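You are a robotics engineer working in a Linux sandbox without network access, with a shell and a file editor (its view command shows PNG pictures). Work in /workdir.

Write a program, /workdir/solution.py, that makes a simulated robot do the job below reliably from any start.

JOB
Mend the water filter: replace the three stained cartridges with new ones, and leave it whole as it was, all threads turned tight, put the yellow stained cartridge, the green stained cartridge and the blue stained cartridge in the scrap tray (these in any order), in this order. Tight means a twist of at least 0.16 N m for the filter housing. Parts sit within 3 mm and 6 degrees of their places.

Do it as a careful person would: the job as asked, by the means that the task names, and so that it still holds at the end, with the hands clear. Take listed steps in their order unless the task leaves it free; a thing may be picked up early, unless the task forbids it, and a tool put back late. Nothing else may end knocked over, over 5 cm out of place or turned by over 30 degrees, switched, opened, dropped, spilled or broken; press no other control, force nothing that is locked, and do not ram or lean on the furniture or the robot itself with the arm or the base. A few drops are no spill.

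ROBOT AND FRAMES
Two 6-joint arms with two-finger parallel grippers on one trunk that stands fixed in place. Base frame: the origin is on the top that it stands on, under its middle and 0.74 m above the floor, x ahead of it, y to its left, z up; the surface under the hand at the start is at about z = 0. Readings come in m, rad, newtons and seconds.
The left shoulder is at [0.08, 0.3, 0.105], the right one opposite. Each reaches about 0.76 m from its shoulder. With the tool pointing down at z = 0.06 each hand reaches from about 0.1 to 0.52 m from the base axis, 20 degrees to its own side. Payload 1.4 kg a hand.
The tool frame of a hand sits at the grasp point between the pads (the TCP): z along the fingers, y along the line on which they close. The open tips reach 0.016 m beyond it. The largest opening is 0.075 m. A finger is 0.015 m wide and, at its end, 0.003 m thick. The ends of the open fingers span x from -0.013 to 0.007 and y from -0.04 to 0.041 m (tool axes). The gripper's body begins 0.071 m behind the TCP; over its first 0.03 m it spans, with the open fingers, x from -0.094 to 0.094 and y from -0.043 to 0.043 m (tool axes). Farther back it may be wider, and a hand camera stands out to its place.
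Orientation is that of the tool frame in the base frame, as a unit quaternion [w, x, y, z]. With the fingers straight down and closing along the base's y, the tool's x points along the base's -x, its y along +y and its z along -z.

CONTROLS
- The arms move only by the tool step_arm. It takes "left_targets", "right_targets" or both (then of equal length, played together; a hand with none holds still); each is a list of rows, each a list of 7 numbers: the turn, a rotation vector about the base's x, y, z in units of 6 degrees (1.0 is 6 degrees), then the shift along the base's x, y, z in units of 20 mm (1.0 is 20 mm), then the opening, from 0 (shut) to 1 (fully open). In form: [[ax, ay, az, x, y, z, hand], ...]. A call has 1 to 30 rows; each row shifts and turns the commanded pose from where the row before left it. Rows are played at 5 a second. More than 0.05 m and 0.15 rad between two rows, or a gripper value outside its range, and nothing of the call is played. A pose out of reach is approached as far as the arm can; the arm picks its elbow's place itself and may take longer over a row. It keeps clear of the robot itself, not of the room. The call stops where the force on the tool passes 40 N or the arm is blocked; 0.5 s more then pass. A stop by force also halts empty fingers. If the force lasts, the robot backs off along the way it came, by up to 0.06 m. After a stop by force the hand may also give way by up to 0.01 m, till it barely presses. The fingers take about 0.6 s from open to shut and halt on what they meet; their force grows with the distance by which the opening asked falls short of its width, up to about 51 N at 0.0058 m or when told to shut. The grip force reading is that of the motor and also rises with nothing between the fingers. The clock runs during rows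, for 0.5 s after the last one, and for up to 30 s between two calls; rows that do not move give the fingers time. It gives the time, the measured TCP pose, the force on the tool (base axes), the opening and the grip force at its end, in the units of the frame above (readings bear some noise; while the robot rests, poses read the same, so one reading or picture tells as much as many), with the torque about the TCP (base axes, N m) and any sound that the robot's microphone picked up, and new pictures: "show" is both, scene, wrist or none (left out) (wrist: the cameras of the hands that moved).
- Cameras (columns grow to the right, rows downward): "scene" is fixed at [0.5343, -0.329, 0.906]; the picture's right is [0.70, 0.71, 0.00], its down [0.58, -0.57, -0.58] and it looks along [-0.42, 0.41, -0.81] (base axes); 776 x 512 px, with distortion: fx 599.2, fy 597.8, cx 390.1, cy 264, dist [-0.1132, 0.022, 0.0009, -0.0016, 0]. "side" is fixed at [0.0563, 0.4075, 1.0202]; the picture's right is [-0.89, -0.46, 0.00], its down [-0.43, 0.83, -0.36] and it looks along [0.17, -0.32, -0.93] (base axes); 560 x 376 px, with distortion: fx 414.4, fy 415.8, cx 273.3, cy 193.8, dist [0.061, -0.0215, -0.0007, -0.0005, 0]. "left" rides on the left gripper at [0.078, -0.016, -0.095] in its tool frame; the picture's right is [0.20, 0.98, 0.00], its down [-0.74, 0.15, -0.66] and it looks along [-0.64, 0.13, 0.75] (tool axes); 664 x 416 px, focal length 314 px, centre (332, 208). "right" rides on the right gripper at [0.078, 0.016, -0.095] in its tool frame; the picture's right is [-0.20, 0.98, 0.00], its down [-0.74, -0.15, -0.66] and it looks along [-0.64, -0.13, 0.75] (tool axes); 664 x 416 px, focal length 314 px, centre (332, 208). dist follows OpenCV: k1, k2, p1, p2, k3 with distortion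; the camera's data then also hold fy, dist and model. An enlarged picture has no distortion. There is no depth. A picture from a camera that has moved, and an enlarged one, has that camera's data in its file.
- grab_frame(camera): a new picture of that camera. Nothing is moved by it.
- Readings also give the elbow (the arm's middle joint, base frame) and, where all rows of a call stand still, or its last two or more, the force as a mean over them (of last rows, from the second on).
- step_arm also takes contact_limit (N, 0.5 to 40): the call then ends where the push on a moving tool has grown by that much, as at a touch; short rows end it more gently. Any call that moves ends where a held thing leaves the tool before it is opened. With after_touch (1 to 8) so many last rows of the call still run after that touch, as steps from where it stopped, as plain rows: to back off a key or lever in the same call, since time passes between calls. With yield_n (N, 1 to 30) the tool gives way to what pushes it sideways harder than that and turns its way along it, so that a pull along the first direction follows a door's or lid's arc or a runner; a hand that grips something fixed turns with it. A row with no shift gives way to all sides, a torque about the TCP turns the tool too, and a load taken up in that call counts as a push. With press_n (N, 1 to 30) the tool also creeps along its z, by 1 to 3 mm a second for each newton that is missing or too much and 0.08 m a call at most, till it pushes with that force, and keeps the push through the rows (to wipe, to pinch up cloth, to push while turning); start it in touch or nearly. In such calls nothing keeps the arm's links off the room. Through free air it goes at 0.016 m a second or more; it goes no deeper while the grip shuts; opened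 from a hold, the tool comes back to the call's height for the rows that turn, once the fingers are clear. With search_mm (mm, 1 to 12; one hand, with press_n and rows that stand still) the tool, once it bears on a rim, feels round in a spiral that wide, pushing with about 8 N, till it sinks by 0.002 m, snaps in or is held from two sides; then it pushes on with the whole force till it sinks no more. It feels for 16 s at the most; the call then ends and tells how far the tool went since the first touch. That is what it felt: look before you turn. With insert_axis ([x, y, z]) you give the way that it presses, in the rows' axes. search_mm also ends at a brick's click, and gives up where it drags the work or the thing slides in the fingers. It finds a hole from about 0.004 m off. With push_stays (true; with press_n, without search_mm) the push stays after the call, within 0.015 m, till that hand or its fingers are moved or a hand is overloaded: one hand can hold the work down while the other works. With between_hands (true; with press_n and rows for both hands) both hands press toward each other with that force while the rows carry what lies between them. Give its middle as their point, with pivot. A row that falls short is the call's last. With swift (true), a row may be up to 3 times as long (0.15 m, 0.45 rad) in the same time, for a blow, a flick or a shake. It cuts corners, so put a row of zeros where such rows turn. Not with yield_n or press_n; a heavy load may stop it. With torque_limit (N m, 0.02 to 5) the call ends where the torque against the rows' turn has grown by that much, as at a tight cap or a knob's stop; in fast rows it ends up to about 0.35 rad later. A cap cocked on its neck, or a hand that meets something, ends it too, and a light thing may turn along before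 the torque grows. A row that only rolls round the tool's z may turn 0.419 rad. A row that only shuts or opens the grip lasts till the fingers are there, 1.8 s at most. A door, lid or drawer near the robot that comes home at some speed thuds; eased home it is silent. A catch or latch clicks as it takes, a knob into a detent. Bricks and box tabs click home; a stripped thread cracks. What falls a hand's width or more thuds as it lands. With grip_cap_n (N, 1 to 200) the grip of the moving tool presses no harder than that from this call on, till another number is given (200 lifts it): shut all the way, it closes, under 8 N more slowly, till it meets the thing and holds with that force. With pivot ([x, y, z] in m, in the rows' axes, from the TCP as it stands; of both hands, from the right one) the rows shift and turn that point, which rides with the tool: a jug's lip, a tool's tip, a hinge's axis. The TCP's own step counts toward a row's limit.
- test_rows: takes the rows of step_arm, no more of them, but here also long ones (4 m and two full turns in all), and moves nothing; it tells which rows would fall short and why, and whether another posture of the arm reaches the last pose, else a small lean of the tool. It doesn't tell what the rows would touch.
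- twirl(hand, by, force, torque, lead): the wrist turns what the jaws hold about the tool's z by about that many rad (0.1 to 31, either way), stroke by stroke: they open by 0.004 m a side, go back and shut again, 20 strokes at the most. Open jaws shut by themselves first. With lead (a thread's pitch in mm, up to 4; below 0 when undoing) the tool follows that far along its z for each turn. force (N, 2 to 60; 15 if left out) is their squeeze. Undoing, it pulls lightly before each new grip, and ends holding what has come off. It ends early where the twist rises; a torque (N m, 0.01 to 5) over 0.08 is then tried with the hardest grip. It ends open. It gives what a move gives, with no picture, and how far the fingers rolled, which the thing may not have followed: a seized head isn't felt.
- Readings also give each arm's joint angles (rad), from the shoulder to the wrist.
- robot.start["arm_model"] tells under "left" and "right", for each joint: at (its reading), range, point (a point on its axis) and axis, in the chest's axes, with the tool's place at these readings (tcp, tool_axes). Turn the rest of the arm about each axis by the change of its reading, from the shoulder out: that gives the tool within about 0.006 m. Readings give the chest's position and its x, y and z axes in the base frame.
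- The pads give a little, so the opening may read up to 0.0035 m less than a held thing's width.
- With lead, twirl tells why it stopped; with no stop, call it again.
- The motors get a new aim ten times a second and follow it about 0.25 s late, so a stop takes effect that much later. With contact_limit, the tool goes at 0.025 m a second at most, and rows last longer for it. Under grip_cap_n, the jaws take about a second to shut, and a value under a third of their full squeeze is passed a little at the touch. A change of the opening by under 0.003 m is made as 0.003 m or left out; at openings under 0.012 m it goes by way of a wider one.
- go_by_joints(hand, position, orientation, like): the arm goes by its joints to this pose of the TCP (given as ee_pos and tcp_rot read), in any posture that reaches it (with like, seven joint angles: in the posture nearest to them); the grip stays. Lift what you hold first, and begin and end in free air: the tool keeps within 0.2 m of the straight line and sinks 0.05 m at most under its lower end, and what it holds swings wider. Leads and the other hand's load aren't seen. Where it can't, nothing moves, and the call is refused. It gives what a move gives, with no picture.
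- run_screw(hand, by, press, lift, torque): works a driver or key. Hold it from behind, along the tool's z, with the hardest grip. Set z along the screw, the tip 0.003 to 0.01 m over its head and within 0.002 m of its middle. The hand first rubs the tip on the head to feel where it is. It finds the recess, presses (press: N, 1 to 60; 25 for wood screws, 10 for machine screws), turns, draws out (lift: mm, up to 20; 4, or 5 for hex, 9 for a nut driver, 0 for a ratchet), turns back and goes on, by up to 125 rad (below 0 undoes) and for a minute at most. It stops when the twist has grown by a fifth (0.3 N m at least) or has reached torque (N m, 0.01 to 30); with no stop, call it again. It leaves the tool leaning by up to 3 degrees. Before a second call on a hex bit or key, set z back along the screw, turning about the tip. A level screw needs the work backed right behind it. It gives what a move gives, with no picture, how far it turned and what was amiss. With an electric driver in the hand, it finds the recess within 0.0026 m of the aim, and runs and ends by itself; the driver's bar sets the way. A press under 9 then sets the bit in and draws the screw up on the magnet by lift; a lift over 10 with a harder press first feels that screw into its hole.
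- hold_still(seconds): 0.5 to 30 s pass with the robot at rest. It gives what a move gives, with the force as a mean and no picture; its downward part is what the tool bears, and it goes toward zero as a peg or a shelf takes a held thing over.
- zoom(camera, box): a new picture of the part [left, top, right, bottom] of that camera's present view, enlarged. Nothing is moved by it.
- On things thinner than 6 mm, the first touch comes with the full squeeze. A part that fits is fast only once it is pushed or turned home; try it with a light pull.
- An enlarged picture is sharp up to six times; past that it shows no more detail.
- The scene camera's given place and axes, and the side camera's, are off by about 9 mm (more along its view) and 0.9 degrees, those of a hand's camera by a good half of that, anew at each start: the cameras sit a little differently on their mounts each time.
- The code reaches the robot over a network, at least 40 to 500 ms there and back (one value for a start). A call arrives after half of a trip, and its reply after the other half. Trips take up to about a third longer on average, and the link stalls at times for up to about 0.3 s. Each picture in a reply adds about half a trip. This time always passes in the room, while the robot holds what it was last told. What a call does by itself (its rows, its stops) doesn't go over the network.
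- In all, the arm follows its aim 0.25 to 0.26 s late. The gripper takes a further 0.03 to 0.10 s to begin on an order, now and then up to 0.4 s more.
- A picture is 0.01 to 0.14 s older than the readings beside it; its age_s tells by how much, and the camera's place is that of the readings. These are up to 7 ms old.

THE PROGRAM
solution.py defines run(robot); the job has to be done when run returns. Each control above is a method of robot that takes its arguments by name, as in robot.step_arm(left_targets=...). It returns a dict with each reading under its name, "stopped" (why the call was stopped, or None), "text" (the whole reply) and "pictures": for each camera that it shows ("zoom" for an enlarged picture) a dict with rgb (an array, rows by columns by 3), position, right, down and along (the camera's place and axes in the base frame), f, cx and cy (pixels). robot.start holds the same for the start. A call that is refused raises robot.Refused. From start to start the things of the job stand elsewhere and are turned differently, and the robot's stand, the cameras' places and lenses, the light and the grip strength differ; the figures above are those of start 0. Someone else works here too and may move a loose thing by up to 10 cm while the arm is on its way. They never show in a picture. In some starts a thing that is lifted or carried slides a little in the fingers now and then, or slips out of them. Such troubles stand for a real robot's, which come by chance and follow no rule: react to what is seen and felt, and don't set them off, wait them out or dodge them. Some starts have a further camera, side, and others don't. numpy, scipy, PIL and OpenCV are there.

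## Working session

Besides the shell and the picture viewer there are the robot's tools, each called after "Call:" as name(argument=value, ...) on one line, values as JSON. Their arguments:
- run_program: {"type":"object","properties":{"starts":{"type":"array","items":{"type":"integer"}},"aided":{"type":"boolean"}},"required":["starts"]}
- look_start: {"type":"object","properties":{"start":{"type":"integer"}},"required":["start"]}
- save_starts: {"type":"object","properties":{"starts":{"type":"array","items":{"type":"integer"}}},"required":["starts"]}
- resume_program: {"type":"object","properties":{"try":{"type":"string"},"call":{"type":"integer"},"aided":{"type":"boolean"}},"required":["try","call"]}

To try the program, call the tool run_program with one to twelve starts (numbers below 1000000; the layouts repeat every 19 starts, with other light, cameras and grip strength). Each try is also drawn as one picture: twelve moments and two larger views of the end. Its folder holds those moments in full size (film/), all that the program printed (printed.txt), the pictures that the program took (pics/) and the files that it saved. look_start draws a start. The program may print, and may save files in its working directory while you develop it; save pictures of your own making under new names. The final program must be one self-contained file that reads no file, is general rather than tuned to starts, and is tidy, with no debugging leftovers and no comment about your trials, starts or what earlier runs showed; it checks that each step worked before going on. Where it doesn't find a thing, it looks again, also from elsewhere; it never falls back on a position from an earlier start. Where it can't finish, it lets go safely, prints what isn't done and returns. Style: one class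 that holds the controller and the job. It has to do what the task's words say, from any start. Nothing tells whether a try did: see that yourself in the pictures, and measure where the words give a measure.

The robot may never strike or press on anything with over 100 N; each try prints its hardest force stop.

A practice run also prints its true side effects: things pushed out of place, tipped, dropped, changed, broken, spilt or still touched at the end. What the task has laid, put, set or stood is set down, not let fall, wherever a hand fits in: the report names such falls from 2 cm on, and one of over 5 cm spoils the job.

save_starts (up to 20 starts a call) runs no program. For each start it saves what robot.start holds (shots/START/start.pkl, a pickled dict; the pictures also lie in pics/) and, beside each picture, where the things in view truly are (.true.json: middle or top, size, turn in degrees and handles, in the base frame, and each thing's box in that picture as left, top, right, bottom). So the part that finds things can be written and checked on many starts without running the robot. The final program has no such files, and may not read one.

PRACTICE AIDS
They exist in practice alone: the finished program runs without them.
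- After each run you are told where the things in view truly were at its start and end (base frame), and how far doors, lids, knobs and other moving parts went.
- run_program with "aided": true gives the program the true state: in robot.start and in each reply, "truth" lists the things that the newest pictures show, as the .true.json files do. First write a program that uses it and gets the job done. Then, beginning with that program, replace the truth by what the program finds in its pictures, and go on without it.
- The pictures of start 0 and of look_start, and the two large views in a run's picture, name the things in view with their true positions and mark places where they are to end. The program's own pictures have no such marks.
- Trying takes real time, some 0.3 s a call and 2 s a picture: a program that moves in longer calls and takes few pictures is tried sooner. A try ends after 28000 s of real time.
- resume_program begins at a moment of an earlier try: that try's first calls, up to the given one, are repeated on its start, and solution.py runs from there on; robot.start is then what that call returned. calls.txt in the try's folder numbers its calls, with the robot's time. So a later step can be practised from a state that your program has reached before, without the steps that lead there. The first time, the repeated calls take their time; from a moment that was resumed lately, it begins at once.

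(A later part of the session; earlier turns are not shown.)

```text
    centres = centres[np.maximum(*(shows(view, bands[0][3], end) * sample(changed, project(view, end))
                                   ~~~~~^^^^^^^^^^^^^^^^^^^^^^^^
  File "solution.py", line 436, in shows
    return sample(view.maps[colour], pixels) * inside(view, pixels)
           ~~~~~~^^^^^^^^^^^^^^^^^^^^^^^^^^^
  File "solution.py", line 428, in sample
    return np.concatenate(values).reshape(pixels.shape[:-1] + image.shape[2:])
           ~~~~~~~~~~~~~~^^^^^^^^
ValueError: need at least one array to concatenate

start 35: the program ran to its end; ended at 1741 s after 1070 calls; force stops 0; side effects: none; picture: runs/033_start35/film.png
truly, at the start (base frame, m): filter cartridge middle [0.442, -0.309, 0.048], turned 11.0 degrees; filter cartridge middle [0.279, -0.364, 0.048], turned 22.0 degrees; filter cartridge middle [0.239, -0.214, 0.048], turned 28.0 degrees; filter housing middle [0.345, 0.037, 0.093], turned -90.0 degrees; filter housing middle [0.345, -0.058, 0.093], turned -90.0 degrees; filter housing middle [0.345, -0.153, 0.093], turned -90.0 degrees; stained cartridge middle [0.345, 0.037, 0.082], turned -90.0 degrees; stained cartridge middle [0.345, -0.058, 0.082], turned -90.0 degrees; stained cartridge middle [0.345, -0.153, 0.082], turned -90.0 degrees; filter scrap top [0.295, 0.215, 0.004], turned -90.0 degrees; leaflet middle [0.557, 0.245, 0.133], turned -84.0 degrees; scrap tray middle [0.295, 0.215, 0.02], turned -90.0 degrees; filter base middle [0.345, -0.085, 0.085], turned -90.0 degrees; limiter ring middle [0.205, -0.635, 0.005], turned -90.0 degrees; swivel spout middle [0.345, -0.713, 0.052], turned 0.0 degrees; spout rest middle [0.345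, -0.713, 0.023], turned 0.0 degrees
truly, at the end (base frame, m): filter cartridge middle [0.442, -0.309, 0.048], turned 11.0 degrees; filter cartridge middle [0.279, -0.364, 0.048], turned 22.0 degrees; filter cartridge middle [0.153, -0.363, 0.019], turned -12.0 degrees; filter housing middle [0.345, 0.037, 0.093], turned -90.0 degrees; filter housing middle [0.345, -0.058, 0.093], turned -90.0 degrees; filter housing middle [0.18, -0.107, 0.059], turned 76.0 degrees; stained cartridge middle [0.345, 0.037, 0.082], turned -90.0 degrees; stained cartridge middle [0.345, -0.058, 0.082], turned -90.0 degrees; stained cartridge middle [0.155, 0.022, 0.048], turned 25.0 degrees; filter scrap top [0.295, 0.215, 0.004], turned -90.0 degrees; limiter ring middle [0.205, -0.635, 0.005], turned -90.0 degrees; glide ring middle [0.205, -0.725, 0.004], turned -90.0 degrees; swivel spout middle [0.345, -0.713, 0.052], turned 0.0 degrees; spout rest middle [0.345, -0.713, 0.023], turned 0.0 degrees; foot ring middle [0.205, -0.825, 0.006], turned -90.0 degrees; scrap tray middle [0.295, 0.215, 0.02], turned -90.0 degrees
Setback: the new blue cartridge does not come down.
Setback: the right hand has no room for the new blue cartridge.
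Setback: the right arm was stopped in row 7 (right hand): the held thing left the tool; the commanded pose is now the measured one.
Setback: the right arm finds no clear way.
Setback: the new blue cartridge has been moved.
Setback: the right hand has no room for the new blue cartridge.
Setback: the fingers did not get hold of the new blue cartridge.
Setback: the fingers did not get hold of the new blue cartridge.
Setback: the right arm met something on its way.
Setback: the right arm met something on its way.
Setback: the right arm met something on its way.
Setback: the right arm met something on its way.
Setback: the right arm met something on its way.
Setback: the right arm met something on its way.
Setback: the right arm met something on its way.
Setback: the right arm met something on its way.
Setback: the right arm met something on its way.
Setback: the right arm met something on its way.
Setback: the right arm met something on its way.
Setback: the right arm met something on its way.
Setback: the right arm met something on its way.
Setback: the right arm met something on its way.
Not done: the new blue cartridge is not in the filter; the new green cartridge is not in the filter; the new yellow cartridge is not in the filter; the housing of the blue station is not tight; the blue stained cartridge is not in the scrap tray; the green stained cartridge is not in the scrap tray; the yellow stained cartridge is not in the scrap tray.

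start 37: the program crashed; ended at 1820 s after 842 calls; force stops 0; side effects: none; picture: runs/033_start37/film.png
truly, at the start (base frame, m): filter cartridge middle [0.062, -0.134, 0.048], turned 23.0 degrees; filter cartridge middle [0.207, -0.192, 0.048], turned 156.0 degrees; filter cartridge middle [0.272, -0.337, 0.048], turned 136.0 degrees; filter housing middle [0.295, 0.137, 0.093], turned -90.0 degrees; filter housing middle [0.295, 0.042, 0.093], turned -90.0 degrees; filter housing middle [0.295, -0.053, 0.093], turned -90.0 degrees; stained cartridge middle [0.295, 0.137, 0.082], turned -90.0 degrees; stained cartridge middle [0.295, 0.042, 0.082], turned -90.0 degrees; stained cartridge middle [0.295, -0.053, 0.082], turned -90.0 degrees; filter scrap top [0.245, 0.315, 0.004], turned -90.0 degrees; leaflet middle [0.508, 0.291, 0.133], turned -91.0 degrees; scrap tray middle [0.245, 0.315, 0.02], turned -90.0 degrees; filter base middle [0.295, 0.015, 0.085], turned -90.0 degrees; swivel spout middle [0.295, -0.613, 0.052], turned 0.0 degrees; spout rest middle [0.295, -0.613, 0.023], turned 0.0 degrees; limiter ring middle [0.155, -0.535, 0.005], turned -90.0 degrees
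truly, at the end (base frame, m): filter cartridge middle [0.296, 0.137, 0.082], turned 37.0 degrees; filter cartridge middle [0.296, 0.043, 0.082], turned 144.0 degrees; filter housing middle [0.295, 0.137, 0.093], turned 88.0 degrees; filter housing middle [0.295, 0.042, 0.093], turned -2.0 degrees; filter housing middle [0.295, -0.053, 0.093], turned 85.0 degrees; stained cartridge middle [0.195, 0.128, 0.048], turned -142.0 degrees; stained cartridge middle [0.102, 0.128, 0.048], turned -74.0 degrees; stained cartridge middle [0.183, 0.321, 0.052], turned 16.0 degrees; filter scrap top [0.245, 0.315, 0.004], turned -90.0 degrees; scrap tray middle [0.245, 0.315, 0.02], turned -90.0 degrees; limiter ring middle [0.155, -0.535, 0.005], turned -90.0 degrees; glide ring middle [0.155, -0.625, 0.004], turned -90.0 degrees; swivel spout middle [0.295, -0.613, 0.052], turned 0.0 degrees; spout rest middle [0.295, -0.613, 0.023], turned 0.0 degrees; foot ring middle [0.155, -0.725, 0.006], turned -90.0 degrees; leaflet middle [0.508, 0.291, 0.133], turned -91.0 degrees
tion.py", line 1885, in g
    try: r=f(s,*a,**k)
           ~^^^^^^^^^^
  File "solution.py", line 1594, in transfer
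    self.set_down(arm, part(thing.bands, target.foot + self.tray.centre - before), site)
    ~~~~~~~~~~~~~^^^^^^^^^^^^^^^^^^^^^^^^^^^^^^^^^^^^^^^^^^^^^^^^^^^^^^^^^^^^^^^^^^^^^^^
  File "solution.py", line 1885, in g
    try: r=f(s,*a,**k)
           ~^^^^^^^^^^
  File "solution.py", line 1536, in set_down
    self.release(arm, way, target, site)
    ~~~~~~~~~~~~^^^^^^^^^^^^^^^^^^^^^^^^
  File "solution.py", line 1885, in g
    try: r=f(s,*a,**k)
           ~^^^^^^^^^^
  File "solution.py", line 1525, in release
    self.inspect(arm, thing, self.angles(arm))
    ~~~~~~~~~~~~^^^^^^^^^^^^^^^^^^^^^^^^^^^^^^
  File "solution.py", line 1362, in inspect
    if not self.seek(arm, thing, near):
           ~~~~~~~~~^^^^^^^^^^^^^^^^^^
  File "solution.py", line 1885, in g
    try: r=f(s,*a,**k)
           ~^^^^^^^^^^
  File "solution.py", line 1355, in seek
    if self.measure(self.look(arm, points, blinds, near, visited, along), thing):
       ~~~~~~~~~~~~^^^^^^^^^^^^^^^^^^^^^^^^^^^^^^^^^^^^^^^^^^^^^^^^^^^^^^^^^^^^^
  File "solution.py", line 1885, in g
    try: r=f(s,*a,**k)
           ~^^^^^^^^^^
  File "solution.py", line 1322, in measure
    in self.candidates(view, thing, middle(thing), .14)]
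       ~~~~~~~~~~~~~~~^^^^^^^^^^^^^^^^^^^^^^^^^^^^^^^^^
  File "solution.py", line 1127, in candidates
    in sightings(view, thing.bands, centres, axis, others, changed)]
       ~~~~~~~~~^^^^^^^^^^^^^^^^^^^^^^^^^^^^^^^^^^^^^^^^^^^^^^^^^^^
  File "solution.py", line 495, in sightings
    centres = centres[np.maximum(*(shows(view, bands[0][3], end) * sample(changed, project(view, end))
                      ~~~~~~~~~~^^^^^^^^^^^^^^^^^^^^^^^^^^^^^^^^^^^^^^^^^^^^^^^^^^^^^^^^^^^^^^^^^^^^^^
                                   for end in ends)) > .3]
                                   ^^^^^^^^^^^^^^^^^
  File "solution.py", line 495, in <genexpr>
    centres = centres[np.maximum(*(shows(view, bands[0][3], end) * sample(changed, project(view, end))
                                   ~~~~~^^^^^^^^^^^^^^^^^^^^^^^^
  File "solution.py", line 436, in shows
    return sample(view.maps[colour], pixels) * inside(view, pixels)
           ~~~~~~^^^^^^^^^^^^^^^^^^^^^^^^^^^
  File "solution.py", line 428, in sample
    return np.concatenate(values).reshape(pixels.shape[:-1] + image.shape[2:])
           ~~~~~~~~~~~~~~^^^^^^^^
ValueError: need at least one array to concatenate

start 31: the program crashed; ended at 1384 s after 638 calls; force stops 0; side effects: none; picture: runs/033_start31/film.png
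truly, at the start (base frame, m): filter cartridge middle [0.144, -0.183, 0.048], turned -75.0 degrees; filter cartridge middle [0.237, 0.015, 0.048], turned 72.0 degrees; filter cartridge middle [0.161, 0.008, 0.048], turned 129.0 degrees; filter housing middle [0.345, 0.137, 0.093], turned -90.0 degrees; filter housing middle [0.345, 0.042, 0.093], turned -90.0 degrees; filter housing middle [0.345, -0.053, 0.093], turned -90.0 degrees; stained cartridge middle [0.345, 0.137, 0.082], turned -90.0 degrees; stained cartridge middle [0.345, 0.042, 0.082], turned -90.0 degrees; stained cartridge middle [0.345, -0.053, 0.082], turned -90.0 degrees; filter scrap top [0.295, 0.315, 0.004], turned -90.0 degrees; leaflet middle [0.546, 0.262, 0.133], turned -89.0 degrees; scrap tray middle [0.295, 0.315, 0.02], turned -90.0 degrees; filter base middle [0.345, 0.015, 0.085], turned -90.0 degrees; spout rest middle [0.345, -0.613, 0.023], turned 0.0 degrees; glide ring middle [0.205, -0.625, 0.004], turned -90.0 degrees
truly, at the end (base frame, m): filter cartridge middle [0.344, 0.137, 0.082], turned -22.0 degrees; filter cartridge middle [0.344, 0.041, 0.082], turned 114.0 degrees; filter cartridge middle [0.344, -0.053, 0.082], turned 104.0 degrees; filter housing middle [0.345, 0.137, 0.093], turned 127.0 degrees; filter housing middle [0.345, 0.042, 0.093], turned 74.0 degrees; filter housing middle [0.345, -0.053, 0.093], turned 89.0 degrees; stained cartridge middle [0.232, -0.016, 0.048], turned -100.0 degrees; stained cartridge middle [0.208, -0.088, 0.048], turned -126.0 degrees; stained cartridge middle [0.245, 0.35, 0.052], turned 5.0 degrees; filter scrap top [0.295, 0.315, 0.004], turned -90.0 degrees; scrap tray middle [0.295, 0.315, 0.02], turned -90.0 degrees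; glide ring middle [0.205, -0.625, 0.004], turned -90.0 degrees; swivel spout middle [0.345, -0.613, 0.052], turned 0.0 degrees; foot ring middle [0.205, -0.725, 0.006], turned -90.0 degrees; spout rest middle [0.345, -0.613, 0.023], turned 0.0 degrees; leaflet middle [0.546, 0.262, 0.133], turned -89.0 degrees
tion.py", line 1885, in g
    try: r=f(s,*a,**k)
           ~^^^^^^^^^^
  File "solution.py", line 1594, in transfer
    self.set_down(arm, part(thing.bands, target.foot + self.tray.centre - before), site)
    ~~~~~~~~~~~~~^^^^^^^^^^^^^^^^^^^^^^^^^^^^^^^^^^^^^^^^^^^^^^^^^^^^^^^^^^^^^^^^^^^^^^^
  File "solution.py", line 1885, in g
    try: r=f(s,*a,**k)
           ~^^^^^^^^^^
  File "solution.py", line 1536, in set_down
    self.release(arm, way, target, site)
    ~~~~~~~~~~~~^^^^^^^^^^^^^^^^^^^^^^^^
  File "solution.py", line 1885, in g
    try: r=f(s,*a,**k)
           ~^^^^^^^^^^
  File "solution.py", line 1525, in release
    self.inspect(arm, thing, self.angles(arm))
    ~~~~~~~~~~~~^^^^^^^^^^^^^^^^^^^^^^^^^^^^^^
  File "solution.py", line 1362, in inspect
    if not self.seek(arm, thing, near):
           ~~~~~~~~~^^^^^^^^^^^^^^^^^^
  File "solution.py", line 1885, in g
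    try: r=f(s,*a,**k)
           ~^^^^^^^^^^
  File "solution.py", line 1355, in seek
    if self.measure(self.look(arm, points, blinds, near, visited, along), thing):
       ~~~~~~~~~~~~^^^^^^^^^^^^^^^^^^^^^^^^^^^^^^^^^^^^^^^^^^^^^^^^^^^^^^^^^^^^^
  File "solution.py", line 1885, in g
    try: r=f(s,*a,**k)
           ~^^^^^^^^^^
  File "solution.py", line 1322, in measure
    in self.candidates(view, thing, middle(thing), .14)]
       ~~~~~~~~~~~~~~~^^^^^^^^^^^^^^^^^^^^^^^^^^^^^^^^^
  File "solution.py", line 1127, in candidates
    in sightings(view, thing.bands, centres, axis, others, changed)]
       ~~~~~~~~~^^^^^^^^^^^^^^^^^^^^^^^^^^^^^^^^^^^^^^^^^^^^^^^^^^^
  File "solution.py", line 495, in sightings
    centres = centres[np.maximum(*(shows(view, bands[0][3], end) * sample(changed, project(view, end))
                      ~~~~~~~~~~^^^^^^^^^^^^^^^^^^^^^^^^^^^^^^^^^^^^^^^^^^^^^^^^^^^^^^^^^^^^^^^^^^^^^^
                                   for end in ends)) > .3]
                                   ^^^^^^^^^^^^^^^^^
  File "solution.py", line 495, in <genexpr>
    centres = centres[np.maximum(*(shows(view, bands[0][3], end) * sample(changed, project(view, end))
                                   ~~~~~^^^^^^^^^^^^^^^^^^^^^^^^
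  File "solution.py", line 436, in shows
    return sample(view.maps[colour], pixels) * inside(view, pixels)
           ~~~~~~^^^^^^^^^^^^^^^^^^^^^^^^^^^
  File "solution.py", line 428, in sample
    return np.concatenate(values).reshape(pixels.shape[:-1] + image.shape[2:])
           ~~~~~~~~~~~~~~^^^^^^^^
ValueError: need at least one array to concatenate

start 36: the program crashed; ended at 1411 s after 678 calls; force stops 0; side effects: none; picture: runs/033_start36/film.png
truly, at the start (base frame, m): filter cartridge middle [0.239, 0.11, 0.048], turned 77.0 degrees; filter cartridge middle [0.39, -0.245, 0.048], turned -142.0 degrees; filter cartridge middle [0.231, -0.206, 0.048], turned 94.0 degrees; filter housing middle [0.395, 0.187, 0.093], turned -90.0 degrees; filter housing middle [0.395, 0.092, 0.093], turned -90.0 degrees; filter housing middle [0.395, -0.003, 0.093], turned -90.0 degrees; stained cartridge middle [0.395, 0.187, 0.082], turned -90.0 degrees; stained cartridge middle [0.395, 0.092, 0.082], turned -90.0 degrees; stained cartridge middle [0.395, -0.003, 0.082], turned -90.0 degrees; filter scrap top [0.345, 0.365, 0.004], turned -90.0 degrees; scrap tray middle [0.345, 0.365, 0.02], turned -90.0 degrees; leaflet middle [0.588, 0.286, 0.133], turned -89.0 degrees; filter base middle [0.395, 0.065, 0.085], turned -90.0 degrees; swivel spout middle [0.395, -0.563, 0.052], turned 0.0 degrees; spout rest middle [0.395, -0.563, 0.023], turned 0.0 degrees
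truly, at the end (base frame, m): filter cartridge middle [0.395, 0.187, 0.082], turned 79.0 degrees; filter cartridge middle [0.395, 0.092, 0.082], turned -92.0 degrees; filter cartridge middle [0.395, -0.003, 0.082], turned 121.0 degrees; filter housing middle [0.395, 0.187, 0.093], turned 113.0 degrees; filter housing middle [0.395, 0.092, 0.093], turned 138.0 degrees; filter housing middle [0.395, -0.003, 0.093], turned 77.0 degrees; stained cartridge middle [0.279, 0.208, 0.048], turned -57.0 degrees; stained cartridge middle [0.149, 0.061, 0.048], turned -100.0 degrees; stained cartridge middle [0.292, 0.409, 0.052], turned 26.0 degrees; filter scrap top [0.345, 0.365, 0.004], turned -90.0 degrees; scrap tray middle [0.345, 0.365, 0.02], turned -90.0 degrees; glide ring middle [0.255, -0.575, 0.004], turned -90.0 degrees; foot ring middle [0.255, -0.675, 0.006], turned -90.0 degrees; swivel spout middle [0.395, -0.563, 0.052], turned 0.0 degrees; spout rest middle [0.395, -0.563, 0.023], turned 0.0 degrees; leaflet middle [0.588, 0.286, 0.133], turned -89.0 degrees
tion.py", line 1885, in g
    try: r=f(s,*a,**k)
           ~^^^^^^^^^^
  File "solution.py", line 1594, in transfer
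    self.set_down(arm, part(thing.bands, target.foot + self.tray.centre - before), site)
    ~~~~~~~~~~~~~^^^^^^^^^^^^^^^^^^^^^^^^^^^^^^^^^^^^^^^^^^^^^^^^^^^^^^^^^^^^^^^^^^^^^^^
  File "solution.py", line 1885, in g
    try: r=f(s,*a,**k)
           ~^^^^^^^^^^
  File "solution.py", line 1536, in set_down
    self.release(arm, way, target, site)
    ~~~~~~~~~~~~^^^^^^^^^^^^^^^^^^^^^^^^
  File "solution.py", line 1885, in g
    try: r=f(s,*a,**k)
           ~^^^^^^^^^^
  File "solution.py", line 1525, in release
    self.inspect(arm, thing, self.angles(arm))
    ~~~~~~~~~~~~^^^^^^^^^^^^^^^^^^^^^^^^^^^^^^
  File "solution.py", line 1362, in inspect
    if not self.seek(arm, thing, near):
           ~~~~~~~~~^^^^^^^^^^^^^^^^^^
  File "solution.py", line 1885, in g
    try: r=f(s,*a,**k)
           ~^^^^^^^^^^
  File "solution.py", line 1355, in seek
    if self.measure(self.look(arm, points, blinds, near, visited, along), thing):
       ~~~~~~~~~~~~^^^^^^^^^^^^^^^^^^^^^^^^^^^^^^^^^^^^^^^^^^^^^^^^^^^^^^^^^^^^^
  File "solution.py", line 1885, in g
    try: r=f(s,*a,**k)
           ~^^^^^^^^^^
  File "solution.py", line 1322, in measure
    in self.candidates(view, thing, middle(thing), .14)]
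       ~~~~~~~~~~~~~~~^^^^^^^^^^^^^^^^^^^^^^^^^^^^^^^^^
  File "solution.py", line 1127, in candidates
    in sightings(view, thing.bands, centres, axis, others, changed)]
       ~~~~~~~~~^^^^^^^^^^^^^^^^^^^^^^^^^^^^^^^^^^^^^^^^^^^^^^^^^^^
  File "solution.py", line 495, in sightings
    centres = centres[np.maximum(*(shows(view, bands[0][3], end) * sample(changed, project(view, end))
                      ~~~~~~~~~~^^^^^^^^^^^^^^^^^^^^^^^^^^^^^^^^^^^^^^^^^^^^^^^^^^^^^^^^^^^^^^^^^^^^^^
                                   for end in ends)) > .3]
                                   ^^^^^^^^^^^^^^^^^
  File "solution.py", line 495, in <genexpr>
    centres = centres[np.maximum(*(shows(view, bands[0][3], end) * sample(changed, project(view, end))
                                   ~~~~~^^^^^^^^^^^^^^^^^^^^^^^^
  File "solution.py", line 436, in shows
    return sample(view.maps[colour], pixels) * inside(view, pixels)
           ~~~~~~^^^^^^^^^^^^^^^^^^^^^^^^^^^
  File "solution.py", line 428, in sample
    return np.concatenate(values).reshape(pixels.shape[:-1] + image.shape[2:])
           ~~~~~~~~~~~~~~^^^^^^^^
ValueError: need at least one array to concatenate

start 19: the program crashed; ended at 1610 s after 706 calls; force stops 0; side effects: none; picture: runs/033_start19/film.png
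truly, at the start (base frame, m): filter cartridge middle [0.19, -0.15, 0.048], turned 37.0 degrees; filter cartridge middle [0.292, -0.246, 0.048], turned 110.0 degrees; filter cartridge middle [0.126, -0.02, 0.048], turned 104.0 degrees; filter housing middle [0.345, 0.187, 0.093], turned -90.0 degrees; filter housing middle [0.345, 0.092, 0.093], turned -90.0 degrees; filter housing middle [0.345, -0.003, 0.093], turned -90.0 degrees; stained cartridge middle [0.345, 0.187, 0.082], turned -90.0 degrees; stained cartridge middle [0.345, 0.092, 0.082], turned -90.0 degrees; stained cartridge middle [0.345, -0.003, 0.082], turned -90.0 degrees; filter scrap top [0.295, 0.365, 0.004], turned -90.0 degrees; leaflet middle [0.542, 0.257, 0.133], turned -94.0 degrees; scrap tray middle [0.295, 0.365, 0.02], turned -90.0 degrees; filter base middle [0.345, 0.065, 0.085], turned -90.0 degrees; swivel spout middle [0.345, -0.563, 0.052], turned 0.0 degrees; spout rest middle [0.345, -0.563, 0.023], turned 0.0 degrees; foot ring middle [0.205, -0.675, 0.006], turned -90.0 degrees
truly, at the end (base frame, m): filter cartridge middle [0.344, 0.187, 0.082], turned 0.0 degrees; filter cartridge middle [0.345, 0.092, 0.082], turned 161.0 degrees; filter cartridge middle [0.344, -0.003, 0.082], turned 172.0 degrees; filter housing middle [0.345, 0.092, 0.093], turned -160.0 degrees; filter housing middle [0.345, -0.003, 0.093], turned 16.0 degrees; stained cartridge middle [0.103, 0.097, 0.048], turned -97.0 degrees; stained cartridge middle [0.125, -0.07, 0.048], turned -111.0 degrees; stained cartridge middle [0.235, 0.406, 0.052], turned 25.0 degrees; filter scrap top [0.295, 0.365, 0.004], turned -90.0 degrees; scrap tray middle [0.295, 0.365, 0.02], turned -90.0 degrees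; limiter ring middle [0.205, -0.485, 0.005], turned -90.0 degrees; glide ring middle [0.205, -0.575, 0.004], turned -90.0 degrees; swivel spout middle [0.345, -0.563, 0.052], turned 0.0 degrees; foot ring middle [0.205, -0.675, 0.006], turned -90.0 degrees; spout rest middle [0.345, -0.563, 0.023], turned 0.0 degrees; leaflet middle [0.542, 0.257, 0.133], turned -94.0 degrees
tion.py", line 1885, in g
    try: r=f(s,*a,**k)
           ~^^^^^^^^^^
  File "solution.py", line 1594, in transfer
    self.set_down(arm, part(thing.bands, target.foot + self.tray.centre - before), site)
    ~~~~~~~~~~~~~^^^^^^^^^^^^^^^^^^^^^^^^^^^^^^^^^^^^^^^^^^^^^^^^^^^^^^^^^^^^^^^^^^^^^^^
  File "solution.py", line 1885, in g
    try: r=f(s,*a,**k)
           ~^^^^^^^^^^
  File "solution.py", line 1536, in set_down
    self.release(arm, way, target, site)
    ~~~~~~~~~~~~^^^^^^^^^^^^^^^^^^^^^^^^
  File "solution.py", line 1885, in g
    try: r=f(s,*a,**k)
           ~^^^^^^^^^^
  File "solution.py", line 1525, in release
    self.inspect(arm, thing, self.angles(arm))
    ~~~~~~~~~~~~^^^^^^^^^^^^^^^^^^^^^^^^^^^^^^
  File "solution.py", line 1362, in inspect
    if not self.seek(arm, thing, near):
           ~~~~~~~~~^^^^^^^^^^^^^^^^^^
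  File "solution.py", line 1885, in g
    try: r=f(s,*a,**k)
           ~^^^^^^^^^^
  File "solution.py", line 1355, in seek
    if self.measure(self.look(arm, points, blinds, near, visited, along), thing):
       ~~~~~~~~~~~~^^^^^^^^^^^^^^^^^^^^^^^^^^^^^^^^^^^^^^^^^^^^^^^^^^^^^^^^^^^^^
  File "solution.py", line 1885, in g
    try: r=f(s,*a,**k)
           ~^^^^^^^^^^
  File "solution.py", line 1322, in measure
    in self.candidates(view, thing, middle(thing), .14)]
       ~~~~~~~~~~~~~~~^^^^^^^^^^^^^^^^^^^^^^^^^^^^^^^^^
  File "solution.py", line 1127, in candidates
    in sightings(view, thing.bands, centres, axis, others, changed)]
       ~~~~~~~~~^^^^^^^^^^^^^^^^^^^^^^^^^^^^^^^^^^^^^^^^^^^^^^^^^^^
  File "solution.py", line 495, in sightings
    centres = centres[np.maximum(*(shows(view, bands[0][3], end) * sample(changed, project(view, end))
                      ~~~~~~~~~~^^^^^^^^^^^^^^^^^^^^^^^^^^^^^^^^^^^^^^^^^^^^^^^^^^^^^^^^^^^^^^^^^^^^^^
                                   for end in ends)) > .3]
                                   ^^^^^^^^^^^^^^^^^
  File "solution.py", line 495, in <genexpr>
    centres = centres[np.maximum(*(shows(view, bands[0][3], end) * sample(changed, project(view, end))
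                                   ~~~~~^^^^^^^^^^^^^^^^^^^^^^^^
  File "solution.py", line 436, in shows
    return sample(view.maps[colour], pixels) * inside(view, pixels)
           ~~~~~~^^^^^^^^^^^^^^^^^^^^^^^^^^^
  File "solution.py", line 428, in sample
    return np.concatenate(values).reshape(pixels.shape[:-1] + image.shape[2:])
           ~~~~~~~~~~~~~~^^^^^^^^
ValueError: need at least one array to concatenate

start 20: the program crashed; ended at 1419 s after 676 calls; force stops 0; side effects: none; picture: runs/033_start20/film.png
truly, at the start (base frame, m): filter cartridge middle [0.259, 0.043, 0.048], turned 10.0 degrees; filter cartridge middle [0.297, -0.224, 0.048], turned -59.0 degrees; filter cartridge middle [0.325, -0.327, 0.048], turned 46.0 degrees; filter housing middle [0.395, 0.187, 0.093], turned -90.0 degrees; filter housing middle [0.395, 0.092, 0.093], turned -90.0 degrees; filter housing middle [0.395, -0.003, 0.093], turned -90.0 degrees; stained cartridge middle [0.395, 0.187, 0.082], turned -90.0 degrees; stained cartridge middle [0.395, 0.092, 0.082], turned -90.0 degrees; stained cartridge middle [0.395, -0.003, 0.082], turned -90.0 degrees; filter scrap top [0.345, 0.365, 0.004], turned -90.0 degrees; scrap tray middle [0.345, 0.365, 0.02], turned -90.0 degrees; leaflet middle [0.6, 0.35, 0.133], turned -96.0 degrees; filter base middle [0.395, 0.065, 0.085], turned -90.0 degrees; limiter ring middle [0.255, -0.485, 0.005], turned -90.0 degrees; swivel spout middle [0.395, -0.563, 0.052], turned 0.0 degrees; spout rest middle [0.395, -0.563, 0.023], turned 0.0 degrees
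truly, at the end (base frame, m): filter cartridge middle [0.394, 0.187, 0.082], turned 10.0 degrees; filter cartridge middle [0.395, 0.092, 0.082], turned -16.0 degrees; filter cartridge middle [0.395, -0.002, 0.082], turned 142.0 degrees; filter housing middle [0.395, 0.187, 0.093], turned 136.0 degrees; filter housing middle [0.395, 0.092, 0.093], turned 137.0 degrees; filter housing middle [0.395, -0.003, 0.093], turned 89.0 degrees; stained cartridge middle [0.263, 0.222, 0.048], turned -80.0 degrees; stained cartridge middle [0.157, 0.099, 0.048], turned -88.0 degrees; stained cartridge middle [0.284, 0.403, 0.052], turned 10.0 degrees; filter scrap top [0.345, 0.365, 0.004], turned -90.0 degrees; scrap tray middle [0.345, 0.365, 0.02], turned -90.0 degrees; limiter ring middle [0.255, -0.485, 0.005], turned -90.0 degrees; glide ring middle [0.255, -0.575, 0.004], turned -90.0 degrees; foot ring middle [0.255, -0.675, 0.006], turned -90.0 degrees; swivel spout middle [0.395, -0.563, 0.052], turned 0.0 degrees; spout rest middle [0.395, -0.563, 0.023], turned 0.0 degrees
tion.py", line 1885, in g
    try: r=f(s,*a,**k)
           ~^^^^^^^^^^
  File "solution.py", line 1594, in transfer
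    self.set_down(arm, part(thing.bands, target.foot + self.tray.centre - before), site)
    ~~~~~~~~~~~~~^^^^^^^^^^^^^^^^^^^^^^^^^^^^^^^^^^^^^^^^^^^^^^^^^^^^^^^^^^^^^^^^^^^^^^^
  File "solution.py", line 1885, in g
    try: r=f(s,*a,**k)
           ~^^^^^^^^^^
  File "solution.py", line 1536, in set_down
    self.release(arm, way, target, site)
    ~~~~~~~~~~~~^^^^^^^^^^^^^^^^^^^^^^^^
  File "solution.py", line 1885, in g
    try: r=f(s,*a,**k)
           ~^^^^^^^^^^
  File "solution.py", line 1525, in release
    self.inspect(arm, thing, self.angles(arm))
    ~~~~~~~~~~~~^^^^^^^^^^^^^^^^^^^^^^^^^^^^^^
  File "solution.py", line 1362, in inspect
    if not self.seek(arm, thing, near):
           ~~~~~~~~~^^^^^^^^^^^^^^^^^^
  File "solution.py", line 1885, in g
    try: r=f(s,*a,**k)
           ~^^^^^^^^^^
  File "solution.py", line 1355, in seek
    if self.measure(self.look(arm, points, blinds, near, visited, along), thing):
       ~~~~~~~~~~~~^^^^^^^^^^^^^^^^^^^^^^^^^^^^^^^^^^^^^^^^^^^^^^^^^^^^^^^^^^^^^
  File "solution.py", line 1885, in g
    try: r=f(s,*a,**k)
           ~^^^^^^^^^^
  File "solution.py", line 1322, in measure
    in self.candidates(view, thing, middle(thing), .14)]
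       ~~~~~~~~~~~~~~~^^^^^^^^^^^^^^^^^^^^^^^^^^^^^^^^^
  File "solution.py", line 1127, in candidates
    in sightings(view, thing.bands, centres, axis, others, changed)]
       ~~~~~~~~~^^^^^^^^^^^^^^^^^^^^^^^^^^^^^^^^^^^^^^^^^^^^^^^^^^^
  File "solution.py", line 495, in sightings
    centres = centres[np.maximum(*(shows(view, bands[0][3], end) * sample(changed, project(view, end))
                      ~~~~~~~~~~^^^^^^^^^^^^^^^^^^^^^^^^^^^^^^^^^^^^^^^^^^^^^^^^^^^^^^^^^^^^^^^^^^^^^^
                                   for end in ends)) > .3]
                                   ^^^^^^^^^^^^^^^^^
  File "solution.py", line 495, in <genexpr>
    centres = centres[np.maximum(*(shows(view, bands[0][3], end) * sample(changed, project(view, end))
                                   ~~~~~^^^^^^^^^^^^^^^^^^^^^^^^
  File "solution.py", line 436, in shows
    return sample(view.maps[colour], pixels) * inside(view, pixels)
           ~~~~~~^^^^^^^^^^^^^^^^^^^^^^^^^^^
  File "solution.py", line 428, in sample
    return np.concatenate(values).reshape(pixels.shape[:-1] + image.shape[2:])
           ~~~~~~~~~~~~~~^^^^^^^^
ValueError: need at least one array to concatenate

start 25: the program crashed; ended at 1693 s after 692 calls; force stops 0; side effects: none; picture: runs/033_start25/film.png
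truly, at the start (base frame, m): filter cartridge middle [0.252, -0.287, 0.048], turned 8.0 degrees; filter cartridge middle [0.236, 0.038, 0.048], turned -170.0 degrees; filter cartridge middle [0.234, -0.103, 0.048], turned -11.0 degrees; filter housing middle [0.395, 0.187, 0.093], turned -90.0 degrees; filter housing middle [0.395, 0.092, 0.093], turned -90.0 degrees; filter housing middle [0.395, -0.003, 0.093], turned -90.0 degrees; stained cartridge middle [0.395, 0.187, 0.082], turned -90.0 degrees; stained cartridge middle [0.395, 0.092, 0.082], turned -90.0 degrees; stained cartridge middle [0.395, -0.003, 0.082], turned -90.0 degrees; filter scrap top [0.345, 0.365, 0.004], turned -90.0 degrees; scrap tray middle [0.345, 0.365, 0.02], turned -90.0 degrees; leaflet middle [0.588, 0.302, 0.133], turned -89.0 degrees; filter base middle [0.395, 0.065, 0.085], turned -90.0 degrees; swivel spout middle [0.395, -0.563, 0.052], turned 0.0 degrees; spout rest middle [0.395, -0.563, 0.023], turned 0.0 degrees; glide ring middle [0.255, -0.575, 0.004], turned -90.0 degrees
truly, at the end (base frame, m): filter cartridge middle [0.394, 0.188, 0.082], turned 70.0 degrees; filter cartridge middle [0.395, 0.093, 0.082], turned -177.0 degrees; filter cartridge middle [0.394, -0.002, 0.082], turned -4.0 degrees; filter housing middle [0.395, 0.188, 0.093], turned 149.0 degrees; filter housing middle [0.395, 0.093, 0.093], turned 124.0 degrees; filter housing middle [0.395, -0.002, 0.093], turned 102.0 degrees; stained cartridge middle [0.246, 0.042, 0.048], turned -103.0 degrees; stained cartridge middle [0.243, -0.078, 0.048], turned -94.0 degrees; stained cartridge middle [0.293, 0.406, 0.052], turned 21.0 degrees; filter scrap top [0.345, 0.365, 0.004], turned -90.0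 degrees; scrap tray middle [0.345, 0.365, 0.02], turned -90.0 degrees; limiter ring middle [0.255, -0.485, 0.005], turned -90.0 degrees; glide ring middle [0.255, -0.575, 0.004], turned -90.0 degrees; foot ring middle [0.255, -0.675, 0.006], turned -90.0 degrees; swivel spout middle [0.395, -0.563, 0.052], turned 0.0 degrees; spout rest middle [0.395, -0.563, 0.023], turned 0.0 degrees
tion.py", line 1885, in g
    try: r=f(s,*a,**k)
           ~^^^^^^^^^^
  File "solution.py", line 1594, in transfer
    self.set_down(arm, part(thing.bands, target.foot + self.tray.centre - before), site)
    ~~~~~~~~~~~~~^^^^^^^^^^^^^^^^^^^^^^^^^^^^^^^^^^^^^^^^^^^^^^^^^^^^^^^^^^^^^^^^^^^^^^^
  File "solution.py", line 1885, in g
    try: r=f(s,*a,**k)
           ~^^^^^^^^^^
  File "solution.py", line 1536, in set_down
    self.release(arm, way, target, site)
    ~~~~~~~~~~~~^^^^^^^^^^^^^^^^^^^^^^^^
  File "solution.py", line 1885, in g
    try: r=f(s,*a,**k)
           ~^^^^^^^^^^
  File "solution.py", line 1525, in release
    self.inspect(arm, thing, self.angles(arm))
    ~~~~~~~~~~~~^^^^^^^^^^^^^^^^^^^^^^^^^^^^^^
  File "solution.py", line 1362, in inspect
    if not self.seek(arm, thing, near):
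           ~~~~~~~~~^^^^^^^^^^^^^^^^^^
  File "solution.py", line 1885, in g
    try: r=f(s,*a,**k)
           ~^^^^^^^^^^
  File "solution.py", line 1355, in seek
    if self.measure(self.look(arm, points, blinds, near, visited, along), thing):
       ~~~~~~~~~~~~^^^^^^^^^^^^^^^^^^^^^^^^^^^^^^^^^^^^^^^^^^^^^^^^^^^^^^^^^^^^^
  File "solution.py", line 1885, in g
    try: r=f(s,*a,**k)
           ~^^^^^^^^^^
  File "solution.py", line 1322, in measure
    in self.candidates(view, thing, middle(thing), .14)]
       ~~~~~~~~~~~~~~~^^^^^^^^^^^^^^^^^^^^^^^^^^^^^^^^^
  File "solution.py", line 1127, in candidates
    in sightings(view, thing.bands, centres, axis, others, changed)]
       ~~~~~~~~~^^^^^^^^^^^^^^^^^^^^^^^^^^^^^^^^^^^^^^^^^^^^^^^^^^^
  File "solution.py", line 495, in sightings
    centres = centres[np.maximum(*(shows(view, bands[0][3], end) * sample(changed, project(view, end))
                      ~~~~~~~~~~^^^^^^^^^^^^^^^^^^^^^^^^^^^^^^^^^^^^^^^^^^^^^^^^^^^^^^^^^^^^^^^^^^^^^^
                                   for end in ends)) > .3]
                                   ^^^^^^^^^^^^^^^^^
  File "solution.py", line 495, in <genexpr>
    centres = centres[np.maximum(*(shows(view, bands[0][3], end) * sample(changed, project(view, end))
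                                   ~~~~~^^^^^^^^^^^^^^^^^^^^^^^^
  File "solution.py", line 436, in shows
    return sample(view.maps[colour], pixels) * inside(view, pixels)
           ~~~~~~^^^^^^^^^^^^^^^^^^^^^^^^^^^
  File "solution.py", line 428, in sample
    return np.concatenate(values).reshape(pixels.shape[:-1] + image.shape[2:])
           ~~~~~~~~~~~~~~^^^^^^^^
ValueError: need at least one array to concatenate

start 28: the program crashed; ended at 1438 s after 624 calls; force stops 0; side effects: none; picture: runs/033_start28/film.png
truly, at the start (base frame, m): filter cartridge middle [0.347, -0.213, 0.048], turned -71.0 degrees; filter cartridge middle [0.202, -0.018, 0.048], turned 49.0 degrees; filter cartridge middle [0.224, -0.187, 0.048], turned -90.0 degrees; filter housing middle [0.395, 0.187, 0.093], turned -90.0 degrees; filter housing middle [0.395, 0.092, 0.093], turned -90.0 degrees; filter housing middle [0.395, -0.003, 0.093], turned -90.0 degrees; stained cartridge middle [0.395, 0.187, 0.082], turned -90.0 degrees; stained cartridge middle [0.395, 0.092, 0.082], turned -90.0 degrees; stained cartridge middle [0.395, -0.003, 0.082], turned -90.0 degrees; filter scrap top [0.345, 0.365, 0.004], turned -90.0 degrees; scrap tray middle [0.345, 0.365, 0.02], turned -90.0 degrees; leaflet middle [0.577, 0.256, 0.133], turned -92.0 degrees; filter base middle [0.395, 0.065, 0.085], turned -90.0 degrees; limiter ring middle [0.255, -0.485, 0.005], turned -90.0 degrees; swivel spout middle [0.395, -0.563, 0.052], turned 0.0 degrees; spout rest middle [0.395, -0.563, 0.023], turned 0.0 degrees
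truly, at the end (base frame, m): filter cartridge middle [0.393, 0.187, 0.082], turned -95.0 degrees; filter cartridge middle [0.393, 0.092, 0.082], turned 59.0 degrees; filter cartridge middle [0.394, -0.003, 0.082], turned -69.0 degrees; filter housing middle [0.393, 0.187, 0.093], turned 3.0 degrees; filter housing middle [0.393, 0.092, 0.093], turned 114.0 degrees; filter housing middle [0.394, -0.003, 0.093], turned 99.0 degrees; stained cartridge middle [0.151, -0.026, 0.048], turned -120.0 degrees; stained cartridge middle [0.247, 0.207, 0.048], turned -90.0 degrees; stained cartridge middle [0.285, 0.407, 0.052], turned 52.0 degrees; filter scrap top [0.345, 0.365, 0.004], turned -90.0 degrees; scrap tray middle [0.345, 0.365, 0.02], turned -90.0 degrees; limiter ring middle [0.255, -0.485, 0.005], turned -90.0 degrees; glide ring middle [0.255, -0.575, 0.004], turned -90.0 degrees; foot ring middle [0.255, -0.675, 0.006], turned -90.0 degrees; swivel spout middle [0.395, -0.563, 0.052], turned 0.0 degrees; spout rest middle [0.395, -0.563, 0.023], turned 0.0 degrees
tion.py", line 1885, in g
    try: r=f(s,*a,**k)
           ~^^^^^^^^^^
  File "solution.py", line 1594, in transfer
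    self.set_down(arm, part(thing.bands, target.foot + self.tray.centre - before), site)
    ~~~~~~~~~~~~~^^^^^^^^^^^^^^^^^^^^^^^^^^^^^^^^^^^^^^^^^^^^^^^^^^^^^^^^^^^^^^^^^^^^^^^
  File "solution.py", line 1885, in g
    try: r=f(s,*a,**k)
           ~^^^^^^^^^^
  File "solution.py", line 1536, in set_down
    self.release(arm, way, target, site)
    ~~~~~~~~~~~~^^^^^^^^^^^^^^^^^^^^^^^^
  File "solution.py", line 1885, in g
    try: r=f(s,*a,**k)
           ~^^^^^^^^^^
  File "solution.py", line 1525, in release
    self.inspect(arm, thing, self.angles(arm))
    ~~~~~~~~~~~~^^^^^^^^^^^^^^^^^^^^^^^^^^^^^^
  File "solution.py", line 1362, in inspect
    if not self.seek(arm, thing, near):
           ~~~~~~~~~^^^^^^^^^^^^^^^^^^
  File "solution.py", line 1885, in g
    try: r=f(s,*a,**k)
           ~^^^^^^^^^^
  File "solution.py", line 1355, in seek
    if self.measure(self.look(arm, points, blinds, near, visited, along), thing):
       ~~~~~~~~~~~~^^^^^^^^^^^^^^^^^^^^^^^^^^^^^^^^^^^^^^^^^^^^^^^^^^^^^^^^^^^^^
  File "solution.py", line 1885, in g
    try: r=f(s,*a,**k)
           ~^^^^^^^^^^
  File "solution.py", line 1322, in measure
    in self.candidates(view, thing, middle(thing), .14)]
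       ~~~~~~~~~~~~~~~^^^^^^^^^^^^^^^^^^^^^^^^^^^^^^^^^
  File "solution.py", line 1127, in candidates
    in sightings(view, thing.bands, centres, axis, others, changed)]
       ~~~~~~~~~^^^^^^^^^^^^^^^^^^^^^^^^^^^^^^^^^^^^^^^^^^^^^^^^^^^
  File "solution.py", line 495, in sightings
    centres = centres[np.maximum(*(shows(view, bands[0][3], end) * sample(changed, project(view, end))
                      ~~~~~~~~~~^^^^^^^^^^^^^^^^^^^^^^^^^^^^^^^^^^^^^^^^^^^^^^^^^^^^^^^^^^^^^^^^^^^^^^
                                   for end in ends)) > .3]
                                   ^^^^^^^^^^^^^^^^^
  File "solution.py", line 495, in <genexpr>
    centres = centres[np.maximum(*(shows(view, bands[0][3], end) * sample(changed, project(view, end))
                                   ~~~~~^^^^^^^^^^^^^^^^^^^^^^^^
  File "solution.py", line 436, in shows
    return sample(view.maps[colour], pixels) * inside(view, pixels)
           ~~~~~~^^^^^^^^^^^^^^^^^^^^^^^^^^^
  File "solution.py", line 428, in sample
    return np.concatenate(values).reshape(pixels.shape[:-1] + image.shape[2:])
           ~~~~~~~~~~~~~~^^^^^^^^
ValueError: need at least one array to concatenate

start 32: the program crashed; ended at 2013 s after 1062 calls; force stops 0; side effects: none; picture: runs/033_start32/film.png
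truly, at the start (base frame, m): filter cartridge middle [0.234, -0.297, 0.048], turned -32.0 degrees; filter cartridge middle [0.172, -0.185, 0.048], turned 75.0 degrees; filter cartridge middle [0.217, 0.022, 0.048], turned 79.0 degrees; filter housing middle [0.345, 0.087, 0.093], turned -90.0 degrees; filter housing middle [0.345, -0.008, 0.093], turned -90.0 degrees; filter housing middle [0.345, -0.103, 0.093], turned -90.0 degrees; stained cartridge middle [0.345, 0.087, 0.082], turned -90.0 degrees; stained cartridge middle [0.345, -0.008, 0.082], turned -90.0 degrees; stained cartridge middle [0.345, -0.103, 0.082], turned -90.0 degrees; filter scrap top [0.295, 0.265, 0.004], turned -90.0 degrees; scrap tray middle [0.295, 0.265, 0.02], turned -90.0 degrees; leaflet middle [0.567, 0.181, 0.133], turned -91.0 degrees; filter base middle [0.345, -0.035, 0.085], turned -90.0 degrees; limiter ring middle [0.205, -0.585, 0.005], turned -90.0 degrees; swivel spout middle [0.345, -0.663, 0.052], turned 0.0 degrees; spout rest middle [0.345, -0.663, 0.023], turned 0.0 degrees
truly, at the end (base frame, m): filter cartridge middle [0.344, 0.088, 0.082], turned 56.0 degrees; filter cartridge middle [0.344, -0.007, 0.082], turned 122.0 degrees; filter cartridge middle [0.345, -0.102, 0.082], turned 89.0 degrees; filter housing middle [0.344, 0.088, 0.093], turned 165.0 degrees; filter housing middle [0.345, -0.007, 0.093], turned 146.0 degrees; filter housing middle [0.345, -0.102, 0.093], turned 95.0 degrees; stained cartridge middle [0.199, -0.086, 0.048], turned -114.0 degrees; stained cartridge middle [0.221, 0.013, 0.048], turned -103.0 degrees; stained cartridge middle [0.212, 0.297, 0.052], turned 20.0 degrees; filter scrap top [0.29, 0.265, 0.004], turned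 -89.0 degrees; scrap tray middle [0.29, 0.265, 0.02], turned -89.0 degrees; limiter ring middle [0.205, -0.585, 0.005], turned -90.0 degrees; glide ring middle [0.205, -0.675, 0.004], turned -90.0 degrees; swivel spout middle [0.345, -0.663, 0.052], turned 0.0 degrees; spout rest middle [0.345, -0.663, 0.023], turned 0.0 degrees; foot ring middle [0.205, -0.775, 0.006], turned -90.0 degrees
tion.py", line 1885, in g
    try: r=f(s,*a,**k)
           ~^^^^^^^^^^
  File "solution.py", line 1594, in transfer
    self.set_down(arm, part(thing.bands, target.foot + self.tray.centre - before), site)
    ~~~~~~~~~~~~~^^^^^^^^^^^^^^^^^^^^^^^^^^^^^^^^^^^^^^^^^^^^^^^^^^^^^^^^^^^^^^^^^^^^^^^
  File "solution.py", line 1885, in g
    try: r=f(s,*a,**k)
           ~^^^^^^^^^^
  File "solution.py", line 1536, in set_down
    self.release(arm, way, target, site)
    ~~~~~~~~~~~~^^^^^^^^^^^^^^^^^^^^^^^^
  File "solution.py", line 1885, in g
    try: r=f(s,*a,**k)
           ~^^^^^^^^^^
  File "solution.py", line 1525, in release
    self.inspect(arm, thing, self.angles(arm))
    ~~~~~~~~~~~~^^^^^^^^^^^^^^^^^^^^^^^^^^^^^^
  File "solution.py", line 1362, in inspect
    if not self.seek(arm, thing, near):
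           ~~~~~~~~~^^^^^^^^^^^^^^^^^^
  File "solution.py", line 1885, in g
    try: r=f(s,*a,**k)
           ~^^^^^^^^^^
  File "solution.py", line 1355, in seek
    if self.measure(self.look(arm, points, blinds, near, visited, along), thing):
       ~~~~~~~~~~~~^^^^^^^^^^^^^^^^^^^^^^^^^^^^^^^^^^^^^^^^^^^^^^^^^^^^^^^^^^^^^
  File "solution.py", line 1885, in g
    try: r=f(s,*a,**k)
           ~^^^^^^^^^^
  File "solution.py", line 1322, in measure
    in self.candidates(view, thing, middle(thing), .14)]
       ~~~~~~~~~~~~~~~^^^^^^^^^^^^^^^^^^^^^^^^^^^^^^^^^
  File "solution.py", line 1127, in candidates
    in sightings(view, thing.bands, centres, axis, others, changed)]
       ~~~~~~~~~^^^^^^^^^^^^^^^^^^^^^^^^^^^^^^^^^^^^^^^^^^^^^^^^^^^
  File "solution.py", line 495, in sightings
    centres = centres[np.maximum(*(shows(view, bands[0][3], end) * sample(changed, project(view, end))
                      ~~~~~~~~~~^^^^^^^^^^^^^^^^^^^^^^^^^^^^^^^^^^^^^^^^^^^^^^^^^^^^^^^^^^^^^^^^^^^^^^
                                   for end in ends)) > .3]
                                   ^^^^^^^^^^^^^^^^^
  File "solution.py", line 495, in <genexpr>
    centres = centres[np.maximum(*(shows(view, bands[0][3], end) * sample(changed, project(view, end))
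                                   ~~~~~^^^^^^^^^^^^^^^^^^^^^^^^
  File "solution.py", line 436, in shows
    return sample(view.maps[colour], pixels) * inside(view, pixels)
           ~~~~~~^^^^^^^^^^^^^^^^^^^^^^^^^^^
  File "solution.py", line 428, in sample
    return np.concatenate(values).reshape(pixels.shape[:-1] + image.shape[2:])
           ~~~~~~~~~~~~~~^^^^^^^^
ValueError: need at least one array to concatenate
```

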